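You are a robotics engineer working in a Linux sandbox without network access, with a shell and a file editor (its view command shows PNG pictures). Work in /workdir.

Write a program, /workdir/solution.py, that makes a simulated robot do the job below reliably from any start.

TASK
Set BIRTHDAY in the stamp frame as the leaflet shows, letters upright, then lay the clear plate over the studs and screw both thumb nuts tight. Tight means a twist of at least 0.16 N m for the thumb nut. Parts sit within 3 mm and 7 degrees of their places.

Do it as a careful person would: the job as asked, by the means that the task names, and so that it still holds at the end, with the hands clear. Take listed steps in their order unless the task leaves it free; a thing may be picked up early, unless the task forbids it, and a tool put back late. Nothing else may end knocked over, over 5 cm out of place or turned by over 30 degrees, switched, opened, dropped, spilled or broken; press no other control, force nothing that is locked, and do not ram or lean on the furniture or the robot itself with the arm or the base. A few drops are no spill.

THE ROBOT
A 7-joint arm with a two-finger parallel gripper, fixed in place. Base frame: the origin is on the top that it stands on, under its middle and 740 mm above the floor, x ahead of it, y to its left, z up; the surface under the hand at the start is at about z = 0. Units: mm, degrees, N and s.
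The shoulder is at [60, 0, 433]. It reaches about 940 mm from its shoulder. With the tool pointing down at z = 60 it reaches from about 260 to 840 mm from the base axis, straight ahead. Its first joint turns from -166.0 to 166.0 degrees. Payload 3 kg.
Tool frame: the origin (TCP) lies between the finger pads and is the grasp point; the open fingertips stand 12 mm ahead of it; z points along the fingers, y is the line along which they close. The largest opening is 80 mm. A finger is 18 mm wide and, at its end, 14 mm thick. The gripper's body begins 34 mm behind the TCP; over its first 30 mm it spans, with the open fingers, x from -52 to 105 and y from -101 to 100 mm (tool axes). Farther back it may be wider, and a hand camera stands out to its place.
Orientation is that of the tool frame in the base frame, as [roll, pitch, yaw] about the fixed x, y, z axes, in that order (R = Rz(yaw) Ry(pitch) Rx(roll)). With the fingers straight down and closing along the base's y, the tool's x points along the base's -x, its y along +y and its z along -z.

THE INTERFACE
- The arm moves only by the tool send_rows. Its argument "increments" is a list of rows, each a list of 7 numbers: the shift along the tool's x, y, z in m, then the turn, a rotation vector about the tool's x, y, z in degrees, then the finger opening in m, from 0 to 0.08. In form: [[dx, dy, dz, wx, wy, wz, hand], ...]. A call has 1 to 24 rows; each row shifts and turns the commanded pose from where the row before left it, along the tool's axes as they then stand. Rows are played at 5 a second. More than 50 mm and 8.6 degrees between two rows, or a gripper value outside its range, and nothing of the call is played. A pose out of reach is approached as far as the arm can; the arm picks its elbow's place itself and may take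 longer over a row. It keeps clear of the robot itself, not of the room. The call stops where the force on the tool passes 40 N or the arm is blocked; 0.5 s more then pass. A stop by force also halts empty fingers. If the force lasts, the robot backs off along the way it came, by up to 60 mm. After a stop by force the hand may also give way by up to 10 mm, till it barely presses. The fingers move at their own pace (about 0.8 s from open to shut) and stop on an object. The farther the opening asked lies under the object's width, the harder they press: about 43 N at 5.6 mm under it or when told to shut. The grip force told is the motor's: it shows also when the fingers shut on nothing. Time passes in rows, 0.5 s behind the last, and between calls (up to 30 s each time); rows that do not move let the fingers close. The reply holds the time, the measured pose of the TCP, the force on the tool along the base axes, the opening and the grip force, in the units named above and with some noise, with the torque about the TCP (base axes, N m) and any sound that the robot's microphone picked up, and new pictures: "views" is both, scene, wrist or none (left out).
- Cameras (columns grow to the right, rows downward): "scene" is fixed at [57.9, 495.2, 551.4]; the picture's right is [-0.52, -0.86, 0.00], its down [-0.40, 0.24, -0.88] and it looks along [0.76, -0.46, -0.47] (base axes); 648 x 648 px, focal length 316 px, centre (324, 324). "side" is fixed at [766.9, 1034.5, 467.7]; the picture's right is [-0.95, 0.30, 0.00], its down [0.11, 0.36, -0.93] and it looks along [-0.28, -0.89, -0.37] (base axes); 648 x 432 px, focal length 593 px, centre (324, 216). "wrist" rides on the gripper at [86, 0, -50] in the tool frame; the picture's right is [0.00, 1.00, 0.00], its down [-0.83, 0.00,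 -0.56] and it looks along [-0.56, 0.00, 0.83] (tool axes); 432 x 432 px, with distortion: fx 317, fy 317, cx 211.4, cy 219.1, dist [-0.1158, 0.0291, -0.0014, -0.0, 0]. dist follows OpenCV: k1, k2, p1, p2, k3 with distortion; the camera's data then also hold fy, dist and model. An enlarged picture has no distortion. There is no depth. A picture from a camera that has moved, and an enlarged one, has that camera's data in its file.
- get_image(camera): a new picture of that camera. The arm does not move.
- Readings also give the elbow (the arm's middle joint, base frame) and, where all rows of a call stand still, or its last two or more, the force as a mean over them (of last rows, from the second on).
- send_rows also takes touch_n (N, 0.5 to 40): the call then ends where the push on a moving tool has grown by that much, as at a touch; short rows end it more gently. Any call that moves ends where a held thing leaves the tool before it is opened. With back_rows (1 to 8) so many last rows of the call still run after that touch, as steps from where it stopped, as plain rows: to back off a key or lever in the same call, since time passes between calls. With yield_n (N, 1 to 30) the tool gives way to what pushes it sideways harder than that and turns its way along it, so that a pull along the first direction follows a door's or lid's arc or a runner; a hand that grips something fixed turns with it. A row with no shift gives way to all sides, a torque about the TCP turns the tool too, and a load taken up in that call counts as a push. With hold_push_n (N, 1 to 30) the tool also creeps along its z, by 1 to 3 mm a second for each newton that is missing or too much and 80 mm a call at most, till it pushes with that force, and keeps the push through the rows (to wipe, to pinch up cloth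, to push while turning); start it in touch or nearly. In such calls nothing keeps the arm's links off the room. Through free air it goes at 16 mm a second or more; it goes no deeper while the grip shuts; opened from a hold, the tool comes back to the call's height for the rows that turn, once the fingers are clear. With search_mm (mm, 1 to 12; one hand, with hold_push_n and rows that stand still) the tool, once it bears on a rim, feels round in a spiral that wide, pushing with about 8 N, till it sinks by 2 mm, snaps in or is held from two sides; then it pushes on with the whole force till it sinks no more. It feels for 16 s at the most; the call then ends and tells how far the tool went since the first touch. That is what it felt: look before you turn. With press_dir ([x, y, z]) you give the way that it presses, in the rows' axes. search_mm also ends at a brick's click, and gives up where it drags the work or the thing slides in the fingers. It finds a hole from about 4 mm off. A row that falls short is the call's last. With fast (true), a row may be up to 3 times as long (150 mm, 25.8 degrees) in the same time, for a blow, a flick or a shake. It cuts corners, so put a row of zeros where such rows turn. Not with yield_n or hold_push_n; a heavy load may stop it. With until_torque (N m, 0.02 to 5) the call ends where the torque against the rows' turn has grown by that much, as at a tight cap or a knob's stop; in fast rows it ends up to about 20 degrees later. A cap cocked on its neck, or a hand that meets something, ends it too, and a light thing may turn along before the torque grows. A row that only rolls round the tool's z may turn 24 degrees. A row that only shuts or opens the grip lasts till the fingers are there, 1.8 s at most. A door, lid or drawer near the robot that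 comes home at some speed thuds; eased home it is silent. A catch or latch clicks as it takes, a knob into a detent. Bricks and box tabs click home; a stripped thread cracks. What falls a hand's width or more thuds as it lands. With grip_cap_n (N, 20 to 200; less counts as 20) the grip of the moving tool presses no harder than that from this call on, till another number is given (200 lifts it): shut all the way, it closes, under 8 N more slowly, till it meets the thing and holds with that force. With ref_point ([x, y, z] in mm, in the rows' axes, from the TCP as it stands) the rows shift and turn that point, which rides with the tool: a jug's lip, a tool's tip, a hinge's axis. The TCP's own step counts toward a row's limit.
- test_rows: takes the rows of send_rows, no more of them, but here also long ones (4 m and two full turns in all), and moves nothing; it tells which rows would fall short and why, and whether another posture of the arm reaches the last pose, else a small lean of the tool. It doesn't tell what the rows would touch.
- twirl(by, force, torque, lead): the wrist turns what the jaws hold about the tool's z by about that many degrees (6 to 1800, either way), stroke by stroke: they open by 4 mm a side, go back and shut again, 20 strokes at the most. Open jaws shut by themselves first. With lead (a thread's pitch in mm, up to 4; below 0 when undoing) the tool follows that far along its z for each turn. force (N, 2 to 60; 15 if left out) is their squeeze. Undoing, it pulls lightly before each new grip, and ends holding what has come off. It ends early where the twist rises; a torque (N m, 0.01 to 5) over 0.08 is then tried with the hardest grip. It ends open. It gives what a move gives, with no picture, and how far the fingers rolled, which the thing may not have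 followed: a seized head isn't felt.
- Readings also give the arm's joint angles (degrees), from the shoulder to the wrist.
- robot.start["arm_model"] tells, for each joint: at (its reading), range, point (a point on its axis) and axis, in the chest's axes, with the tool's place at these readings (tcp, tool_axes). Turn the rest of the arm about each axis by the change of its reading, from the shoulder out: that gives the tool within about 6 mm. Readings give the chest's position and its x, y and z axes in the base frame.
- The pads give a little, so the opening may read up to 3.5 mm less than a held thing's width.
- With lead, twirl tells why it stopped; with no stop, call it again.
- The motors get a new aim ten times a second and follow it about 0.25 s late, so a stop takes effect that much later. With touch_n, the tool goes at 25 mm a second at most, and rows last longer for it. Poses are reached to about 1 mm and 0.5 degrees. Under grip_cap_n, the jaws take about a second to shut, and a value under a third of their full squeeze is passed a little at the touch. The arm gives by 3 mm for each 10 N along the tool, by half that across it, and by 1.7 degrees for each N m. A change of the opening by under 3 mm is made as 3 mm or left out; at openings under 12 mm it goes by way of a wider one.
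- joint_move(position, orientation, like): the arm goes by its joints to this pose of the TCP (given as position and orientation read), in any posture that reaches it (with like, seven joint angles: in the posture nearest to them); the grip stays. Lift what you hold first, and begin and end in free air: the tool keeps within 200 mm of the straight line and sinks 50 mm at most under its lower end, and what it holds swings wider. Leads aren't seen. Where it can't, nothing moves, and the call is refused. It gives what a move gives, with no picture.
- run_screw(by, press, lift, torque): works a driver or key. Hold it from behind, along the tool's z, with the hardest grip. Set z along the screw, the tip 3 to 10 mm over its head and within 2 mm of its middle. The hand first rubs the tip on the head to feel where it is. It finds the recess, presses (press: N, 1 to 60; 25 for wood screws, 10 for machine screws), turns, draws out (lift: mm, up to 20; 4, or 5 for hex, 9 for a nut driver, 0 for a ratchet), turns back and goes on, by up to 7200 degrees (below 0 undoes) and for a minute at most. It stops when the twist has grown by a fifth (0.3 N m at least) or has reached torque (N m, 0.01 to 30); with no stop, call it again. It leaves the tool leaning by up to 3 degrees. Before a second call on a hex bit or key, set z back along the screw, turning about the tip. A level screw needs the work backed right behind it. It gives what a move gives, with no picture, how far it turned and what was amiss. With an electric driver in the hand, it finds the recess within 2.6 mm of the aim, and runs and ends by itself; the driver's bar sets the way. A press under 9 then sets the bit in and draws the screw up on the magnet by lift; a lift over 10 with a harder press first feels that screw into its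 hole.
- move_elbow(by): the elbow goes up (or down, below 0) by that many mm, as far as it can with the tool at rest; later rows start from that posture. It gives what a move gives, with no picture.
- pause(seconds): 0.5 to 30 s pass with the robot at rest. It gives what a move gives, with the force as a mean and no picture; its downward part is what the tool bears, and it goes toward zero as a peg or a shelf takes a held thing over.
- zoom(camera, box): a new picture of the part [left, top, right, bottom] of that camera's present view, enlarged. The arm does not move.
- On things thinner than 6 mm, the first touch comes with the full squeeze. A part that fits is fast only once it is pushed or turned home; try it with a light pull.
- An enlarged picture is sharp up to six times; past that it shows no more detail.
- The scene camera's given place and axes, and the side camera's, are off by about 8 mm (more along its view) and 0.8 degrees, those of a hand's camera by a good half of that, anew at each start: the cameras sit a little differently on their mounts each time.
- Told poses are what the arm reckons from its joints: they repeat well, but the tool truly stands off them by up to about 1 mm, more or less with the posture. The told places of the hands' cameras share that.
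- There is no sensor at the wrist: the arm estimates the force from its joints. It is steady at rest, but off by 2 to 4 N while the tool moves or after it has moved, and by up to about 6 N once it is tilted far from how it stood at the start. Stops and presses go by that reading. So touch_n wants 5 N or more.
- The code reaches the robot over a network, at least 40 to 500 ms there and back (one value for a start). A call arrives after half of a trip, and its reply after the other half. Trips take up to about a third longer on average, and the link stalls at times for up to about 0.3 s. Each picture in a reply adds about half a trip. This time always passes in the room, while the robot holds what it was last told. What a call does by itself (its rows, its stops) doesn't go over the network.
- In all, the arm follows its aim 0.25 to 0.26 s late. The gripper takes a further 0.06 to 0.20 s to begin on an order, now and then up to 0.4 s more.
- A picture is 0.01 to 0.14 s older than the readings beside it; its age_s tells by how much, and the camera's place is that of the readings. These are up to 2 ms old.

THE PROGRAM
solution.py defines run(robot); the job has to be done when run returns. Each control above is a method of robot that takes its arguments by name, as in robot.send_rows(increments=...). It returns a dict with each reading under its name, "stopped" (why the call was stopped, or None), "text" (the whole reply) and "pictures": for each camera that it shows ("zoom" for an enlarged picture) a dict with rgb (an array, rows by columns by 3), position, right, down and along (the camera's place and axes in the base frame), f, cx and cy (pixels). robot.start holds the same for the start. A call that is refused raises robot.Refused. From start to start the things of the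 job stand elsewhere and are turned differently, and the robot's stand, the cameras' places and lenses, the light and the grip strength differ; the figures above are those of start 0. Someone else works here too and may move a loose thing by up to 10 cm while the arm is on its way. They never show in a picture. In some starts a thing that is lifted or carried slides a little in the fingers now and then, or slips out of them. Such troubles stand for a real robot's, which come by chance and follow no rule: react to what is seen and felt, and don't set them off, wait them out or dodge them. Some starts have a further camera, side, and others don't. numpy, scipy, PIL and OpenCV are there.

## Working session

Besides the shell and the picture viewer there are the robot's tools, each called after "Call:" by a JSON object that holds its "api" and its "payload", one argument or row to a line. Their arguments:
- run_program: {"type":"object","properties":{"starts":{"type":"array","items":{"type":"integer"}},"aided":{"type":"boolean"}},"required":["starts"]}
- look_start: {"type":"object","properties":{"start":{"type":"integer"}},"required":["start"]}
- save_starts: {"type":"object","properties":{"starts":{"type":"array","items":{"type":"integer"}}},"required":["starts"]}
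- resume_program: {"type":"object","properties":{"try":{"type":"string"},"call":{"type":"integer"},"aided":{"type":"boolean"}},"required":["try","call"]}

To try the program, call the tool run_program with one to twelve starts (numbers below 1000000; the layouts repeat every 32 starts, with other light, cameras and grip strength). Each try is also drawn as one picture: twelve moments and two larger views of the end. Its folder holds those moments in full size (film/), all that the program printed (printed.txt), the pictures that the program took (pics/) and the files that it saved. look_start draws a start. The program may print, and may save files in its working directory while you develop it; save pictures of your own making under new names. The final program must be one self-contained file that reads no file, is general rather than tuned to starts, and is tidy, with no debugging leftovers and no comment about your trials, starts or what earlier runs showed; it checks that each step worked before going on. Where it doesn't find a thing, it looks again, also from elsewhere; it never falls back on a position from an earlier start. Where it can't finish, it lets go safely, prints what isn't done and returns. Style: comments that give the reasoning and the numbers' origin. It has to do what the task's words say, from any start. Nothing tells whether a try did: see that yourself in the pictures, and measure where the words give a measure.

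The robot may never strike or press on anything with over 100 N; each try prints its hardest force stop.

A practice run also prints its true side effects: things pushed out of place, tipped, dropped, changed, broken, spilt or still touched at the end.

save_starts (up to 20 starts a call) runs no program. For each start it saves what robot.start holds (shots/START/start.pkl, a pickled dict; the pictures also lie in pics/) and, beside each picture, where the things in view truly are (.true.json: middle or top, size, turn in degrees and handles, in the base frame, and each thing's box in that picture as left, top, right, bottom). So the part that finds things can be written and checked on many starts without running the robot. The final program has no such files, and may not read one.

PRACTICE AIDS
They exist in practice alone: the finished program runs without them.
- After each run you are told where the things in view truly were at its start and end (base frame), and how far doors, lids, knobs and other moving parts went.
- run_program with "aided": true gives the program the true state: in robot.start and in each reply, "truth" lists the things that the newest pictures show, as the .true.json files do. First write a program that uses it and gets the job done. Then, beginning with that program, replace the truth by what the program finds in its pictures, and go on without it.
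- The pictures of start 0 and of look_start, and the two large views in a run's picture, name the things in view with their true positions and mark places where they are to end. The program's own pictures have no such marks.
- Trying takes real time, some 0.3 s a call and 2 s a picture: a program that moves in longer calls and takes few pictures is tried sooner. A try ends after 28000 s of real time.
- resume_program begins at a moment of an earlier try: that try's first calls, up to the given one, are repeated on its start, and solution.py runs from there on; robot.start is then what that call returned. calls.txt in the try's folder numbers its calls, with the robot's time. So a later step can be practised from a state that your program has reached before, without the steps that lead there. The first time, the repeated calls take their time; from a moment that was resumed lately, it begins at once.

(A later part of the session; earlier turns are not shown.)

```bash
cd /workdir && wc -l src/*.py && cat src/x_drop.py
```

```text
   269 src/a_base.py
   299 src/b_arm.py
   172 src/c_frame.py
   273 src/d_parts.py
    55 src/dev.py
   190 src/e_room.py
   269 src/f_kinds.py
    69 src/g_start.py
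   323 src/h_bench.py
   182 src/i_plan.py
   185 src/j_handle.py
   289 src/k_steps.py
    56 src/l_turn.py
    80 src/m_run.py
     3 src/x_all.py
    52 src/x_drop.py
     9 src/x_p1.py
    10 src/x_s2.py
    29 src/x_stress.py
    34 src/x_survey.py
     9 src/x_t.py
  2857 total

# dev only: drops parts at awkward places, and gets them back
import random as _random
def _truth(robot,name):
    return [(t['centre'],t['yaw'],t['tilt']) for t in robot.last if name in t['name']]
_NAMES=dict(zip('BIRTHDAY','red orange yellow green teal blue purple pink'.split()))
def _goals(bench,part):
    if part is bench.plate: return [Place(0, bench.frame.T @ flat(0, 0, PLATE_TOP, turn)) for turn in part.turns]
    if part in bench.nuts: return nut_places(bench.home @ pose((min((-STUD_X,STUD_X),key=lambda x:radius(apply(bench.home,(x,0,0)))), 0, NUT_TOP)), TRAVEL, ((90, 0), (45, 0.7)))
    return peg_places(bench.home,min((2,5),key=lambda k:radius(socket(bench.home,k)[:3,3])))
def _drop(bench,part,end,origin):
    arm=bench.arm; room=bench.room
    if part is bench.plate:
        u=_random.uniform(0.05,0.95); B=end.place.T@inv(part.held)
        at=origin*(1-u)+u*end.place.T[:3,3]+(_random.uniform(-15,15),_random.uniform(-15,15),0)
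        T=shifted(B,at-end.place.T[:3,3]); T[2,3]=_random.uniform(72,90)
        way=unit((end.place.T[:3,3]-origin)*(1,1,0))
    else:
        while True:
            n=_random.choice(['rack','board','holder','spares','plate']); pts=room.things[n][1]
            if not len(pts): continue
            at=pts[_random.randrange(len(pts))]+(_random.uniform(-15,15),_random.uniform(-15,15),0)
            if 340<radius(at) and radius(at)<720 and room.away(at,'leaflets')>60 and room.away(at,'other kit')>60: break
        T=pose((*at[:2],84),rot('z',azimuth(at)-azimuth(end.tool[:3,3]))@end.tool[:3,:3]); way=rot('z',_random.uniform(0,360))[:,0]
        T=reachable(T,10)
    v=_random.choice([10,20,30])
    bench.travel(reachable(shifted(T,-way*v*3),5))
    arm.play([reachable(shifted(T,way*v*k),5) for k in(-2,)]); arm.play([reachable(shifted(T,way*v*k),5) for k in(-1,0,1)],part.grip.width+12)
    arm.grip(0); dbg('FORCED DROP',part.name,arm.T[:3,3]); recover(bench)
def _test(robot):
    arm=Arm(robot); bench=Bench(arm, calibrate(arm, find_frame(arm))); bench.survey(); checkpoint(bench,'surveyed')
    far=max(bench.pegs,key=lambda p:radius(p.last) if p.last is not None else 0)
    for part,n in _PLAN(bench,far):
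        origin=part.last.copy(); goals=_goals(bench,part)
        try:
            for k in range(n+1):
                t=arm.reply['clock']
                end=insist(bench,fetch,part,goals)
                if k: print('RECOVERED',part.name,int(arm.reply['clock']-t),'s'); dbg('RECOVERED',part.name,int(arm.reply['clock']-t))
                if k<n:
                    try: _drop(bench,part,end,origin)
                    except Trouble as e: dbg('HARNESS',e); recover(bench)
            recover(bench)
        except Trouble as e:
            print('FAILED',part.name,e); dbg('FAILED',part.name,e); checkpoint(bench,'failed')
            try: recover(bench)
            except Trouble: break
    withdraw(arm,bench)
def _PLAN(bench,far): return [(far,2),(bench.nuts[0],1),(bench.plate,5)]
def run(robot):
    _random.seed(int(robot.start['pictures']['wrist']['rgb'].sum()))
    _dev(robot,_test)
```

Call:
{"api": "run_program", "payload": {
  "starts": [26,28,1,30,31,0,4,11,12,16,21,25],
  "aided": true
}}

```text
start 26: the program ran to its end; ended at 7662 s after 3503 calls; force stops 1, the hardest at 40 N; side effects: none; picture: runs/036_start26/film.png
truly, at the start (base frame, mm): teal letter peg middle [357.0, 719.0, 17.0], turned 87.0 degrees; red letter peg middle [40.0, 578.0, 17.0], turned -87.0 degrees; pink letter peg middle [267.0, 687.0, 17.0], turned -11.0 degrees; green letter peg middle [242.0, 773.0, 17.0], turned -86.0 degrees; purple letter peg middle [240.0, 645.0, 17.0], turned -116.0 degrees; yellow letter peg middle [64.0, 324.0, 17.0], turned -99.0 degrees; orange letter peg middle [277.0, 286.0, 17.0], turned 146.0 degrees; blue letter peg middle [426.0, 757.0, 17.0], turned 107.0 degrees; clear clamp plate middle [330.0, 558.0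, 21.0], turned -90.0 degrees; thumb nut middle [395.0, 466.0, 7.0], turned 171.0 degrees; thumb nut middle [274.0, 228.0, 7.0], turned 36.0 degrees; stamp frame middle [205.0, 373.0, 34.0], turned -90.0 degrees; green brush head middle [335.0, 67.0, 34.0], turned 90.0 degrees; birthday stamp leaflet middle [521.0, 470.0, 133.0], turned -90.0 degrees; red brush head middle [335.0, 20.0, 34.0], turned 90.0 degrees; brush stand middle [205.0, 33.0, 20.0], turned -90.0 degrees
truly, at the end (base frame, mm): teal letter peg middle [357.0, 719.0, 17.0], turned 87.0 degrees; red letter peg middle [40.0, 578.0, 17.0], turned -87.0 degrees; pink letter peg middle [267.0, 687.0, 17.0], turned -11.0 degrees; green letter peg middle [242.0, 773.0, 17.0], turned -86.0 degrees; purple letter peg middle [240.0, 645.0, 17.0], turned -116.0 degrees; yellow letter peg middle [64.0, 324.0, 17.0], turned -99.0 degrees; orange letter peg middle [277.0, 286.0, 17.0], turned 146.0 degrees; blue letter peg middle [413.0, 334.0, 10.0], turned 170.0 degrees; clear clamp plate middle [257.0, 481.0, 3.0], turned -88.0 degrees; thumb nut middle [395.0, 466.0, 7.0], turned 171.0 degrees; thumb nut middle [-98.0, 560.0, 7.0], turned 52.0 degrees; clamp board middle [331.0, 503.0, 9.0], turned -90.0 degrees; stamp frame middle [205.0, 373.0, 34.0], turned -90.0 degrees; grey letter peg middle [150.0, 655.0, 23.0], turned -98.0 degrees; birthday stamp leaflet middle [521.0, 470.0, 133.0], turned -90.0 degrees; letter rack middle [117.0, 659.0, 9.0], turned -98.0 degrees
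FAILED peg D the peg D is not to be seen
RECOVERED first nut 92 s
FAILED first nut the first nut has left the fingers
FAILED plate the plate did not stay as it was put down

start 28: the program ran to its end; ended at 1546 s after 748 calls; force stops 0; side effects: none; picture: runs/036_start28/film.png
truly, at the start (base frame, mm): teal letter peg middle [434.0, -47.0, 17.0], turned -31.0 degrees; red letter peg middle [492.0, -41.0, 17.0], turned -169.0 degrees; pink letter peg middle [351.0, 167.0, 17.0], turned 83.0 degrees; green letter peg middle [462.0, -123.0, 17.0], turned 59.0 degrees; purple letter peg middle [624.0, -69.0, 17.0], turned 111.0 degrees; yellow letter peg middle [435.0, 236.0, 17.0], turned -145.0 degrees; orange letter peg middle [557.0, 165.0, 17.0], turned 107.0 degrees; blue letter peg middle [873.0, 208.0, 17.0], turned -70.0 degrees; clear clamp plate middle [593.0, 230.0, 21.0], turned 0.0 degrees; thumb nut middle [777.0, 213.0, 16.0], turned -114.0 degrees; thumb nut middle [693.0, 29.0, 7.0], turned -179.0 degrees; birthday stamp leaflet middle [582.0, 384.0, 133.0], turned 1.0 degrees; grey letter peg middle [497.0, 123.0, 23.0], turned 0.0 degrees; brown letter peg middle [457.0, 57.0, 23.0], turned 0.0 degrees; letter rack middle [497.0, 90.0, 9.0], turned 0.0 degrees; clamp board middle [648.0, 230.0, 9.0], turned 0.0 degrees
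truly, at the end (base frame, mm): teal letter peg middle [434.0, -47.0, 17.0], turned -31.0 degrees; red letter peg middle [492.0, -41.0, 17.0], turned -169.0 degrees; pink letter peg middle [351.0, 167.0, 17.0], turned 83.0 degrees; green letter peg middle [462.0, -123.0, 17.0], turned 59.0 degrees; purple letter peg middle [624.0, -69.0, 17.0], turned 111.0 degrees; yellow letter peg middle [435.0, 236.0, 17.0], turned -145.0 degrees; orange letter peg middle [557.0, 165.0, 17.0], turned 107.0 degrees; blue letter peg middle [575.0, -210.0, 17.0], turned -22.0 degrees; clear clamp plate middle [749.0, 169.0, 3.0], turned -4.0 degrees; thumb nut middle [778.0, 215.0, 16.0], turned -114.0 degrees; thumb nut middle [447.0, -242.0, 7.0], turned 36.0 degrees; stamp frame middle [778.0, 105.0, 34.0], turned 0.0 degrees; clamp board middle [648.0, 231.0, 9.0], turned 1.0 degrees; birthday stamp leaflet middle [582.0, 385.0, 133.0], turned 1.0 degrees; grey letter peg middle [497.0, 123.0, 23.0], turned 0.0 degrees; letter rack middle [497.0, 90.0, 9.0], turned 0.0 degrees
RECOVERED peg D 19 s
RECOVERED peg D 19 s
RECOVERED first nut 659 s
RECOVERED plate 55 s
FAILED plate the plate cannot be gripped where it is

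start 1: the program ran to its end; ended at 5308 s after 2499 calls; force stops 4, the hardest at 40 N; side effects: none; picture: runs/036_start1/film.png
truly, at the start (base frame, mm): teal letter peg middle [675.0, 315.0, 17.0], turned 36.0 degrees; red letter peg middle [398.0, 333.0, 17.0], turned -150.0 degrees; pink letter peg middle [696.0, 289.0, 17.0], turned -148.0 degrees; green letter peg middle [456.0, 515.0, 17.0], turned -23.0 degrees; purple letter peg middle [593.0, 455.0, 17.0], turned -68.0 degrees; yellow letter peg middle [397.0, 245.0, 17.0], turned 101.0 degrees; orange letter peg middle [612.0, 246.0, 17.0], turned -64.0 degrees; blue letter peg middle [444.0, 435.0, 17.0], turned 157.0 degrees; clear clamp plate middle [592.0, 126.0, 21.0], turned -135.0 degrees; thumb nut middle [298.0, -64.0, 7.0], turned 59.0 degrees; thumb nut middle [602.0, 49.0, 7.0], turned -76.0 degrees; birthday stamp leaflet middle [717.0, -22.0, 133.0], turned -136.0 degrees; clamp board middle [553.0, 87.0, 9.0], turned -135.0 degrees; stamp frame middle [373.0, 83.0, 34.0], turned -135.0 degrees; grey letter peg middle [580.0, 271.0, 23.0], turned -134.0 degrees; letter rack middle [556.0, 294.0, 9.0], turned -134.0 degrees
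truly, at the end (base frame, mm): teal letter peg middle [675.0, 315.0, 17.0], turned 36.0 degrees; red letter peg middle [398.0, 333.0, 17.0], turned -150.0 degrees; pink letter peg middle [696.0, 289.0, 17.0], turned -148.0 degrees; green letter peg middle [456.0, 515.0, 17.0], turned -23.0 degrees; purple letter peg middle [305.0, 438.0, 17.0], turned 61.0 degrees; yellow letter peg middle [397.0, 245.0, 17.0], turned 101.0 degrees; orange letter peg middle [612.0, 246.0, 17.0], turned -64.0 degrees; blue letter peg middle [444.0, 435.0, 17.0], turned 157.0 degrees; clear clamp plate middle [406.0, 18.0, 3.0], turned -136.0 degrees; thumb nut middle [294.0, -64.0, 7.0], turned 57.0 degrees; thumb nut middle [417.0, 59.0, 10.0], turned -153.0 degrees; stamp frame middle [373.0, 83.0, 34.0], turned -135.0 degrees; clamp board middle [554.0, 83.0, 9.0], turned -135.0 degrees; grey letter peg middle [580.0, 271.0, 23.0], turned -134.0 degrees; birthday stamp leaflet middle [717.0, -22.0, 133.0], turned -136.0 degrees; letter rack middle [556.0, 294.0, 9.0], turned -134.0 degrees
RECOVERED peg A 837 s
RECOVERED peg A 109 s
FAILED first nut the first nut is not to be seen
FAILED plate the plate cannot be gripped where it is

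start 30: the program ran to its end; ended at 1234 s after 607 calls; force stops 0; side effects: none; picture: runs/036_start30/film.png
truly, at the start (base frame, mm): teal letter peg middle [303.0, 752.0, 17.0], turned 67.0 degrees; red letter peg middle [14.0, 409.0, 17.0], turned -143.0 degrees; pink letter peg middle [400.0, 678.0, 17.0], turned -122.0 degrees; green letter peg middle [115.0, 486.0, 17.0], turned -24.0 degrees; purple letter peg middle [314.0, 689.0, 17.0], turned 45.0 degrees; yellow letter peg middle [38.0, 677.0, 17.0], turned 173.0 degrees; orange letter peg middle [23.0, 615.0, 17.0], turned -64.0 degrees; blue letter peg middle [255.0, 301.0, 17.0], turned -1.0 degrees; clear clamp plate middle [330.0, 508.0, 21.0], turned -90.0 degrees; thumb nut middle [385.0, 371.0, 7.0], turned 159.0 degrees; thumb nut middle [370.0, 180.0, 7.0], turned -137.0 degrees; birthday stamp leaflet middle [519.0, 355.0, 133.0], turned -91.0 degrees; green brush head middle [335.0, 17.0, 34.0], turned 90.0 degrees; clamp board middle [330.0, 453.0, 9.0], turned -90.0 degrees; stamp frame middle [205.0, 323.0, 34.0], turned -90.0 degrees; red brush head middle [335.0, -30.0, 34.0], turned 90.0 degrees
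truly, at the end (base frame, mm): teal letter peg middle [-79.0, 510.0, 17.0], turned 105.0 degrees; red letter peg middle [14.0, 409.0, 17.0], turned -143.0 degrees; pink letter peg middle [400.0, 678.0, 17.0], turned -122.0 degrees; green letter peg middle [115.0, 486.0, 17.0], turned -24.0 degrees; purple letter peg middle [314.0, 689.0, 17.0], turned 45.0 degrees; yellow letter peg middle [38.0, 677.0, 17.0], turned 173.0 degrees; orange letter peg middle [23.0, 615.0, 17.0], turned -64.0 degrees; blue letter peg middle [282.0, 284.0, 12.0], turned 0.0 degrees; clear clamp plate middle [252.0, 368.0, 6.0], turned -90.0 degrees; thumb nut middle [-142.0, 380.0, 7.0], turned 52.0 degrees; thumb nut middle [370.0, 180.0, 7.0], turned -137.0 degrees; stamp frame middle [205.0, 323.0, 34.0], turned -90.0 degrees; clamp board middle [330.0, 453.0, 9.0], turned -90.0 degrees; grey letter peg middle [223.0, 603.0, 23.0], turned -90.0 degrees; letter rack middle [190.0, 603.0, 9.0], turned -90.0 degrees; brown letter peg middle [157.0, 643.0, 23.0], turned -90.0 degrees
RECOVERED peg H 16 s
RECOVERED peg H 198 s
RECOVERED first nut 98 s
RECOVERED plate 168 s
RECOVERED plate 109 s
FAILED plate the plate cannot be gripped where it is

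start 31: the program ran to its end; ended at 1408 s after 670 calls; force stops 0; side effects: clamp plate on the floor; picture: runs/036_start31/film.png
truly, at the start (base frame, mm): teal letter peg middle [156.0, 703.0, 17.0], turned -111.0 degrees; red letter peg middle [101.0, 362.0, 17.0], turned 43.0 degrees; pink letter peg middle [203.0, 693.0, 17.0], turned -48.0 degrees; green letter peg middle [53.0, 377.0, 17.0], turned -136.0 degrees; purple letter peg middle [409.0, 648.0, 17.0], turned 124.0 degrees; yellow letter peg middle [171.0, 402.0, 17.0], turned 123.0 degrees; orange letter peg middle [98.0, 636.0, 17.0], turned -143.0 degrees; blue letter peg middle [308.0, 408.0, 17.0], turned 120.0 degrees; clear clamp plate middle [385.0, 464.0, 21.0], turned -90.0 degrees; thumb nut middle [172.0, 306.0, 7.0], turned 9.0 degrees; thumb nut middle [351.0, 189.0, 7.0], turned 147.0 degrees; brown letter peg middle [207.0, 593.0, 23.0], turned -90.0 degrees; grey letter peg middle [273.0, 553.0, 23.0], turned -90.0 degrees; letter rack middle [240.0, 553.0, 9.0], turned -90.0 degrees
truly, at the end (base frame, mm): teal letter peg middle [156.0, 703.0, 17.0], turned -111.0 degrees; red letter peg middle [101.0, 362.0, 17.0], turned 43.0 degrees; pink letter peg middle [203.0, 693.0, 17.0], turned -48.0 degrees; green letter peg middle [53.0, 377.0, 17.0], turned -136.0 degrees; purple letter peg middle [19.0, 523.0, 17.0], turned 95.0 degrees; yellow letter peg middle [171.0, 402.0, 17.0], turned 123.0 degrees; orange letter peg middle [98.0, 636.0, 17.0], turned -143.0 degrees; blue letter peg middle [308.0, 408.0, 17.0], turned 120.0 degrees; clear clamp plate middle [-162.0, 751.0, -737.0], turned 114.0 degrees; thumb nut middle [-93.0, 426.0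, 7.0], turned -138.0 degrees; thumb nut middle [351.0, 189.0, 7.0], turned 147.0 degrees; brown letter peg middle [207.0, 593.0, 23.0], turned -90.0 degrees; letter rack middle [240.0, 553.0, 9.0], turned -90.0 degrees; grey letter peg middle [273.0, 553.0, 23.0], turned -90.0 degrees; stamp frame middle [255.0, 273.0, 34.0], turned -90.0 degrees
RECOVERED peg A 250 s
RECOVERED peg A 21 s
RECOVERED first nut 25 s
FAILED plate there is no clear way for the hand

start 0: the program ran to its end; ended at 2587 s after 1493 calls; force stops 0; side effects: none; picture: runs/036_start0/film.png
truly, at the start (base frame, mm): teal letter peg middle [847.0, 283.0, 17.0], turned 136.0 degrees; red letter peg middle [853.0, 228.0, 17.0], turned -176.0 degrees; pink letter peg middle [674.0, 459.0, 17.0], turned 179.0 degrees; green letter peg middle [790.0, 189.0, 17.0], turned -31.0 degrees; purple letter peg middle [727.0, 193.0, 17.0], turned 21.0 degrees; yellow letter peg middle [475.0, 306.0, 17.0], turned -20.0 degrees; orange letter peg middle [495.0, 351.0, 17.0], turned -50.0 degrees; blue letter peg middle [530.0, 421.0, 17.0], turned -137.0 degrees; clear clamp plate middle [606.0, 88.0, 21.0], turned -133.0 degrees; thumb nut middle [488.0, -91.0, 16.0], turned -128.0 degrees; thumb nut middle [657.0, 27.0, 7.0], turned 111.0 degrees; birthday stamp leaflet middle [772.0, -41.0, 133.0], turned -135.0 degrees; green brush head middle [320.0, -225.0, 34.0], turned 45.0 degrees; clamp board middle [568.0, 48.0, 9.0], turned -133.0 degrees; stamp frame middle [444.0, 83.0, 34.0], turned -135.0 degrees; red brush head middle [286.0, -258.0, 34.0], turned 45.0 degrees
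truly, at the end (base frame, mm): teal letter peg middle [464.0, 283.0, 17.0], turned -125.0 degrees; red letter peg middle [853.0, 228.0, 17.0], turned -176.0 degrees; pink letter peg middle [674.0, 459.0, 17.0], turned 179.0 degrees; green letter peg middle [790.0, 189.0, 17.0], turned -31.0 degrees; purple letter peg middle [727.0, 193.0, 17.0], turned 21.0 degrees; yellow letter peg middle [475.0, 306.0, 17.0], turned -20.0 degrees; orange letter peg middle [495.0, 351.0, 17.0], turned -50.0 degrees; blue letter peg middle [530.0, 421.0, 17.0], turned -137.0 degrees; clear clamp plate middle [532.0, 94.0, 3.0], turned -130.0 degrees; thumb nut middle [488.0, -91.0, 16.0], turned -128.0 degrees; thumb nut middle [352.0, 370.0, 7.0], turned 98.0 degrees; stamp frame middle [444.0, 83.0, 34.0], turned -135.0 degrees; clamp board middle [568.0, 48.0, 9.0], turned -133.0 degrees; grey letter peg middle [654.0, 268.0, 23.0], turned -135.0 degrees; letter rack middle [631.0, 292.0, 9.0], turned -135.0 degrees; brown letter peg middle [636.0, 343.0, 23.0], turned -135.0 degrees
RECOVERED peg H 192 s
FAILED peg H the peg H is not to be seen
RECOVERED first nut 24 s
FAILED plate the plate cannot be gripped where it is

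start 4: the program ran to its end; ended at 2630 s after 1367 calls; force stops 0; side effects: none; picture: runs/036_start4/film.png
truly, at the start (base frame, mm): teal letter peg middle [459.0, 142.0, 17.0], turned 123.0 degrees; red letter peg middle [321.0, 422.0, 17.0], turned 58.0 degrees; pink letter peg middle [408.0, 244.0, 17.0], turned -176.0 degrees; green letter peg middle [306.0, 101.0, 17.0], turned -9.0 degrees; purple letter peg middle [425.0, 207.0, 17.0], turned -54.0 degrees; yellow letter peg middle [490.0, 369.0, 17.0], turned -159.0 degrees; orange letter peg middle [344.0, 142.0, 17.0], turned 156.0 degrees; blue letter peg middle [133.0, 264.0, 17.0], turned -43.0 degrees; clear clamp plate middle [257.0, 478.0, 21.0], turned 44.0 degrees; thumb nut middle [415.0, 625.0, 16.0], turned 147.0 degrees; thumb nut middle [382.0, 652.0, 16.0], turned -150.0 degrees; clamp board middle [296.0, 517.0, 9.0], turned 44.0 degrees; grey letter peg middle [265.0, 297.0, 23.0], turned 45.0 degrees; birthday stamp leaflet middle [187.0, 648.0, 133.0], turned 45.0 degrees; letter rack middle [288.0, 274.0, 9.0], turned 45.0 degrees; stamp frame middle [475.0, 483.0, 34.0], turned 45.0 degrees
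truly, at the end (base frame, mm): teal letter peg middle [459.0, 142.0, 17.0], turned 123.0 degrees; red letter peg middle [325.0, 418.0, 17.0], turned 48.0 degrees; pink letter peg middle [408.0, 244.0, 17.0], turned -176.0 degrees; green letter peg middle [306.0, 101.0, 17.0], turned -9.0 degrees; purple letter peg middle [425.0, 207.0, 17.0], turned -54.0 degrees; yellow letter peg middle [543.0, 308.0, 17.0], turned 32.0 degrees; orange letter peg middle [344.0, 142.0, 17.0], turned 156.0 degrees; blue letter peg middle [133.0, 264.0, 17.0], turned -43.0 degrees; clear clamp plate middle [365.0, 482.0, 15.0], turned -132.0 degrees; thumb nut middle [597.0, 184.0, 7.0], turned 60.0 degrees; thumb nut middle [382.0, 652.0, 16.0], turned -150.0 degrees; grey letter peg middle [265.0, 297.0, 23.0], turned 45.0 degrees; brown letter peg middle [283.0, 222.0, 23.0], turned 45.0 degrees; letter rack middle [288.0, 274.0, 9.0], turned 45.0 degrees; birthday stamp leaflet middle [187.0, 648.0, 133.0], turned 45.0 degrees; clamp board middle [296.0, 517.0, 9.0], turned 44.0 degrees
RECOVERED peg R 74 s
RECOVERED peg R 18 s
RECOVERED first nut 627 s
RECOVERED plate 94 s
FAILED plate the plate cannot be gripped where it is

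start 11: the program ran to its end; ended at 3868 s after 1953 calls; force stops 1, the hardest at 40 N; side effects: none; picture: runs/036_start11/film.png
truly, at the start (base frame, mm): teal letter peg middle [250.0, 108.0, 17.0], turned 122.0 degrees; red letter peg middle [252.0, 16.0, 17.0], turned -116.0 degrees; pink letter peg middle [443.0, -14.0, 17.0], turned 0.0 degrees; green letter peg middle [660.0, -55.0, 17.0], turned -110.0 degrees; purple letter peg middle [346.0, -4.0, 17.0], turned 40.0 degrees; yellow letter peg middle [584.0, -71.0, 17.0], turned 63.0 degrees; orange letter peg middle [281.0, 180.0, 17.0], turned 73.0 degrees; blue letter peg middle [529.0, 19.0, 17.0], turned -28.0 degrees; clear clamp plate middle [493.0, 230.0, 21.0], turned 0.0 degrees; thumb nut middle [381.0, 280.0, 10.0], turned 64.0 degrees; thumb nut middle [716.0, 167.0, 7.0], turned -129.0 degrees; grey letter peg middle [398.0, 123.0, 23.0], turned 0.0 degrees; birthday stamp leaflet middle [560.0, 416.0, 133.0], turned -3.0 degrees; clamp board middle [548.0, 230.0, 9.0], turned 0.0 degrees; letter rack middle [398.0, 90.0, 9.0], turned 0.0 degrees; brown letter peg middle [358.0, 57.0, 23.0], turned 0.0 degrees
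truly, at the end (base frame, mm): 
RECOVERED peg T 134 s
RECOVERED peg T 127 s
RECOVERED first nut 17 s
RECOVERED plate 717 s
RECOVERED plate 18 s
FAILED plate the plate did not stay as it was put down

start 12: the program ran to its end; ended at 4596 s after 2528 calls; force stops 8, the hardest at 40 N; side effects: none; picture: runs/036_start12/film.png
truly, at the start (base frame, mm): teal letter peg middle [382.0, -387.0, 17.0], turned -108.0 degrees; red letter peg middle [427.0, -354.0, 17.0], turned -161.0 degrees; pink letter peg middle [257.0, -241.0, 17.0], turned -109.0 degrees; green letter peg middle [60.0, -664.0, 17.0], turned 113.0 degrees; purple letter peg middle [216.0, -306.0, 17.0], turned -145.0 degrees; yellow letter peg middle [262.0, -341.0, 17.0], turned 129.0 degrees; orange letter peg middle [107.0, -190.0, 17.0], turned 24.0 degrees; blue letter peg middle [71.0, -435.0, 17.0], turned 80.0 degrees; clear clamp plate middle [61.0, -540.0, 21.0], turned 135.0 degrees; thumb nut middle [-44.0, -399.0, 16.0], turned -4.0 degrees; thumb nut middle [19.0, -407.0, 7.0], turned -146.0 degrees; birthday stamp leaflet middle [-162.0, -536.0, 133.0], turned 134.0 degrees; stamp frame middle [12.0, -302.0, 34.0], turned 135.0 degrees; clamp board middle [22.0, -501.0, 9.0], turned 135.0 degrees; green brush head middle [-295.0, -178.0, 34.0], turned -45.0 degrees; red brush head middle [-329.0, -145.0, 34.0], turned -45.0 degrees
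truly, at the end (base frame, mm): teal letter peg middle [382.0, -387.0, 17.0], turned -108.0 degrees; red letter peg middle [427.0, -354.0, 17.0], turned -161.0 degrees; pink letter peg middle [257.0, -241.0, 17.0], turned -109.0 degrees; green letter peg middle [425.0, -222.0, 17.0], turned -30.0 degrees; purple letter peg middle [216.0, -306.0, 17.0], turned -145.0 degrees; yellow letter peg middle [262.0, -341.0, 17.0], turned 129.0 degrees; orange letter peg middle [107.0, -190.0, 17.0], turned 24.0 degrees; blue letter peg middle [67.0, -429.0, 8.0], turned 100.0 degrees; clear clamp plate middle [-46.0, -335.0, 3.0], turned 141.0 degrees; thumb nut middle [-47.0, -401.0, 16.0], turned -3.0 degrees; thumb nut middle [537.0, -336.0, 7.0], turned -11.0 degrees; stamp frame middle [12.0, -302.0, 34.0], turned 135.0 degrees; birthday stamp leaflet middle [-162.0, -536.0, 133.0], turned 134.0 degrees; clamp board middle [20.0, -502.0, 9.0], turned 135.0 degrees; green brush head middle [-295.0, -178.0, 34.0], turned -45.0 degrees; grey letter peg middle [198.0, -513.0, 23.0], turned 135.0 degrees
RECOVERED peg T 19 s
RECOVERED peg T 189 s
RECOVERED first nut 1501 s
FAILED plate the plate did not stay as it was put down

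start 16: the program ran to its end; ended at 3222 s after 1576 calls; force stops 0; side effects: none; picture: runs/036_start16/film.png
truly, at the start (base frame, mm): teal letter peg middle [523.0, 530.0, 17.0], turned 59.0 degrees; red letter peg middle [474.0, 109.0, 17.0], turned 60.0 degrees; pink letter peg middle [392.0, 270.0, 17.0], turned 48.0 degrees; green letter peg middle [427.0, 61.0, 17.0], turned 152.0 degrees; purple letter peg middle [534.0, 168.0, 17.0], turned -18.0 degrees; yellow letter peg middle [750.0, 339.0, 17.0], turned -138.0 degrees; orange letter peg middle [411.0, 235.0, 17.0], turned -142.0 degrees; blue letter peg middle [360.0, 396.0, 17.0], turned 173.0 degrees; clear clamp plate middle [638.0, 171.0, 21.0], turned -135.0 degrees; thumb nut middle [773.0, 374.0, 7.0], turned 142.0 degrees; thumb nut middle [520.0, 87.0, 16.0], turned 99.0 degrees; stamp frame middle [444.0, 154.0, 34.0], turned -135.0 degrees; clamp board middle [599.0, 132.0, 9.0], turned -135.0 degrees; birthday stamp leaflet middle [762.0, 57.0, 133.0], turned -133.0 degrees; green brush head middle [320.0, -154.0, 34.0], turned 45.0 degrees; grey letter peg middle [654.0, 339.0, 23.0], turned -135.0 degrees
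truly, at the end (base frame, mm): teal letter peg middle [523.0, 530.0, 17.0], turned 59.0 degrees; red letter peg middle [454.0, 68.0, 8.0], turned -56.0 degrees; pink letter peg middle [392.0, 270.0, 17.0], turned 48.0 degrees; green letter peg middle [426.0, 56.0, 17.0], turned 118.0 degrees; purple letter peg middle [549.0, 143.0, 13.0], turned -44.0 degrees; yellow letter peg middle [227.0, 429.0, 17.0], turned 69.0 degrees; orange letter peg middle [411.0, 235.0, 17.0], turned -142.0 degrees; blue letter peg middle [360.0, 396.0, 17.0], turned 173.0 degrees; clear clamp plate middle [525.0, 167.0, 6.0], turned -134.0 degrees; thumb nut middle [773.0, 374.0, 7.0], turned 142.0 degrees; thumb nut middle [316.0, 519.0, 7.0], turned 150.0 degrees; stamp frame middle [444.0, 153.0, 34.0], turned -135.0 degrees; clamp board middle [599.0, 132.0, 9.0], turned -135.0 degrees; grey letter peg middle [654.0, 339.0, 23.0], turned -135.0 degrees; letter rack middle [631.0, 362.0, 9.0], turned -135.0 degrees; brown letter peg middle [636.0, 414.0, 23.0], turned -135.0 degrees
RECOVERED peg R 81 s
RECOVERED peg R 16 s
RECOVERED first nut 158 s
RECOVERED plate 1631 s
RECOVERED plate 718 s
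FAILED plate the plate cannot be gripped where it is

start 21: the program ran to its end; ended at 2965 s after 1420 calls; force stops 0; side effects: none; picture: runs/036_start21/film.png
truly, at the start (base frame, mm): teal letter peg middle [682.0, 303.0, 17.0], turned -11.0 degrees; red letter peg middle [560.0, 210.0, 10.0], turned 17.0 degrees; pink letter peg middle [587.0, 565.0, 17.0], turned -166.0 degrees; green letter peg middle [507.0, 506.0, 17.0], turned 176.0 degrees; purple letter peg middle [543.0, 413.0, 17.0], turned 65.0 degrees; yellow letter peg middle [759.0, 435.0, 17.0], turned -57.0 degrees; orange letter peg middle [363.0, 294.0, 17.0], turned -3.0 degrees; blue letter peg middle [470.0, 309.0, 17.0], turned 176.0 degrees; clear clamp plate middle [682.0, 195.0, 21.0], turned -134.0 degrees; thumb nut middle [776.0, 337.0, 7.0], turned 51.0 degrees; thumb nut middle [428.0, -66.0, 7.0], turned 102.0 degrees; green brush head middle [320.0, -154.0, 34.0], turned 45.0 degrees; red brush head middle [286.0, -187.0, 34.0], turned 45.0 degrees; water brush leaflet middle [354.0, -379.0, 133.0], turned -135.0 degrees; blue brush head middle [253.0, -221.0, 34.0], turned 45.0 degrees; brush stand middle [203.0, -87.0, 20.0], turned -135.0 degrees
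truly, at the end (base frame, mm): teal letter peg middle [706.0, 299.0, 8.0], turned 51.0 degrees; red letter peg middle [562.0, 254.0, 10.0], turned 19.0 degrees; pink letter peg middle [587.0, 565.0, 17.0], turned -166.0 degrees; green letter peg middle [507.0, 506.0, 17.0], turned 176.0 degrees; purple letter peg middle [543.0, 413.0, 17.0], turned 65.0 degrees; yellow letter peg middle [385.0, 430.0, 17.0], turned 53.0 degrees; orange letter peg middle [363.0, 294.0, 17.0], turned -3.0 degrees; blue letter peg middle [470.0, 309.0, 17.0], turned 176.0 degrees; clear clamp plate middle [598.0, 228.0, 3.0], turned -135.0 degrees; thumb nut middle [237.0, 440.0, 7.0], turned 91.0 degrees; thumb nut middle [428.0, -66.0, 7.0], turned 102.0 degrees; grey letter peg middle [654.0, 339.0, 23.0], turned -135.0 degrees; letter rack middle [631.0, 362.0, 9.0], turned -135.0 degrees; clamp board middle [645.0, 154.0, 9.0], turned -134.0 degrees; brown letter peg middle [636.0, 414.0, 23.0], turned -135.0 degrees; stamp frame middle [443.0, 154.0, 34.0], turned -135.0 degrees
RECOVERED peg R 120 s
RECOVERED peg R 12 s
RECOVERED first nut 24 s
RECOVERED plate 317 s
RECOVERED plate 698 s
RECOVERED plate 402 s
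RECOVERED plate 749 s
FAILED plate the plate cannot be gripped where it is

start 25: the program ran to its end; ended at 3473 s after 1582 calls; force stops 0; side effects: none; picture: runs/036_start25/film.png
truly, at the start (base frame, mm): teal letter peg middle [382.0, 232.0, 17.0], turned 122.0 degrees; red letter peg middle [418.0, 194.0, 17.0], turned -87.0 degrees; pink letter peg middle [509.0, 343.0, 17.0], turned 97.0 degrees; green letter peg middle [487.0, 447.0, 17.0], turned -177.0 degrees; purple letter peg middle [472.0, 319.0, 17.0], turned 149.0 degrees; yellow letter peg middle [51.0, 367.0, 17.0], turned -111.0 degrees; orange letter peg middle [554.0, 307.0, 17.0], turned -3.0 degrees; blue letter peg middle [516.0, 699.0, 17.0], turned -70.0 degrees; clear clamp plate middle [265.0, 488.0, 21.0], turned 49.0 degrees; thumb nut middle [161.0, 357.0, 7.0], turned 90.0 degrees; thumb nut middle [375.0, 562.0, 16.0], turned -16.0 degrees; grey letter peg middle [265.0, 368.0, 23.0], turned 45.0 degrees; letter rack middle [288.0, 345.0, 9.0], turned 45.0 degrees; brown letter peg middle [283.0, 293.0, 23.0], turned 45.0 degrees; clamp board middle [301.0, 530.0, 9.0], turned 49.0 degrees; birthday stamp leaflet middle [213.0, 700.0, 133.0], turned 43.0 degrees
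truly, at the end (base frame, mm): teal letter peg middle [382.0, 232.0, 17.0], turned 122.0 degrees; red letter peg middle [418.0, 194.0, 17.0], turned -87.0 degrees; pink letter peg middle [509.0, 343.0, 17.0], turned 97.0 degrees; green letter peg middle [487.0, 447.0, 17.0], turned -177.0 degrees; purple letter peg middle [472.0, 319.0, 17.0], turned 149.0 degrees; yellow letter peg middle [48.0, 369.0, 17.0], turned -118.0 degrees; orange letter peg middle [554.0, 307.0, 17.0], turned -3.0 degrees; blue letter peg middle [-45.0, 449.0, 17.0], turned 103.0 degrees; clear clamp plate middle [75.0, 362.0, 3.0], turned 47.0 degrees; thumb nut middle [161.0, 357.0, 7.0], turned 90.0 degrees; thumb nut middle [554.0, 163.0, 7.0], turned -67.0 degrees
RECOVERED peg D 21 s
RECOVERED peg D 229 s
RECOVERED first nut 20 s
FAILED plate the arm was stopped: a pose was out of reach
```

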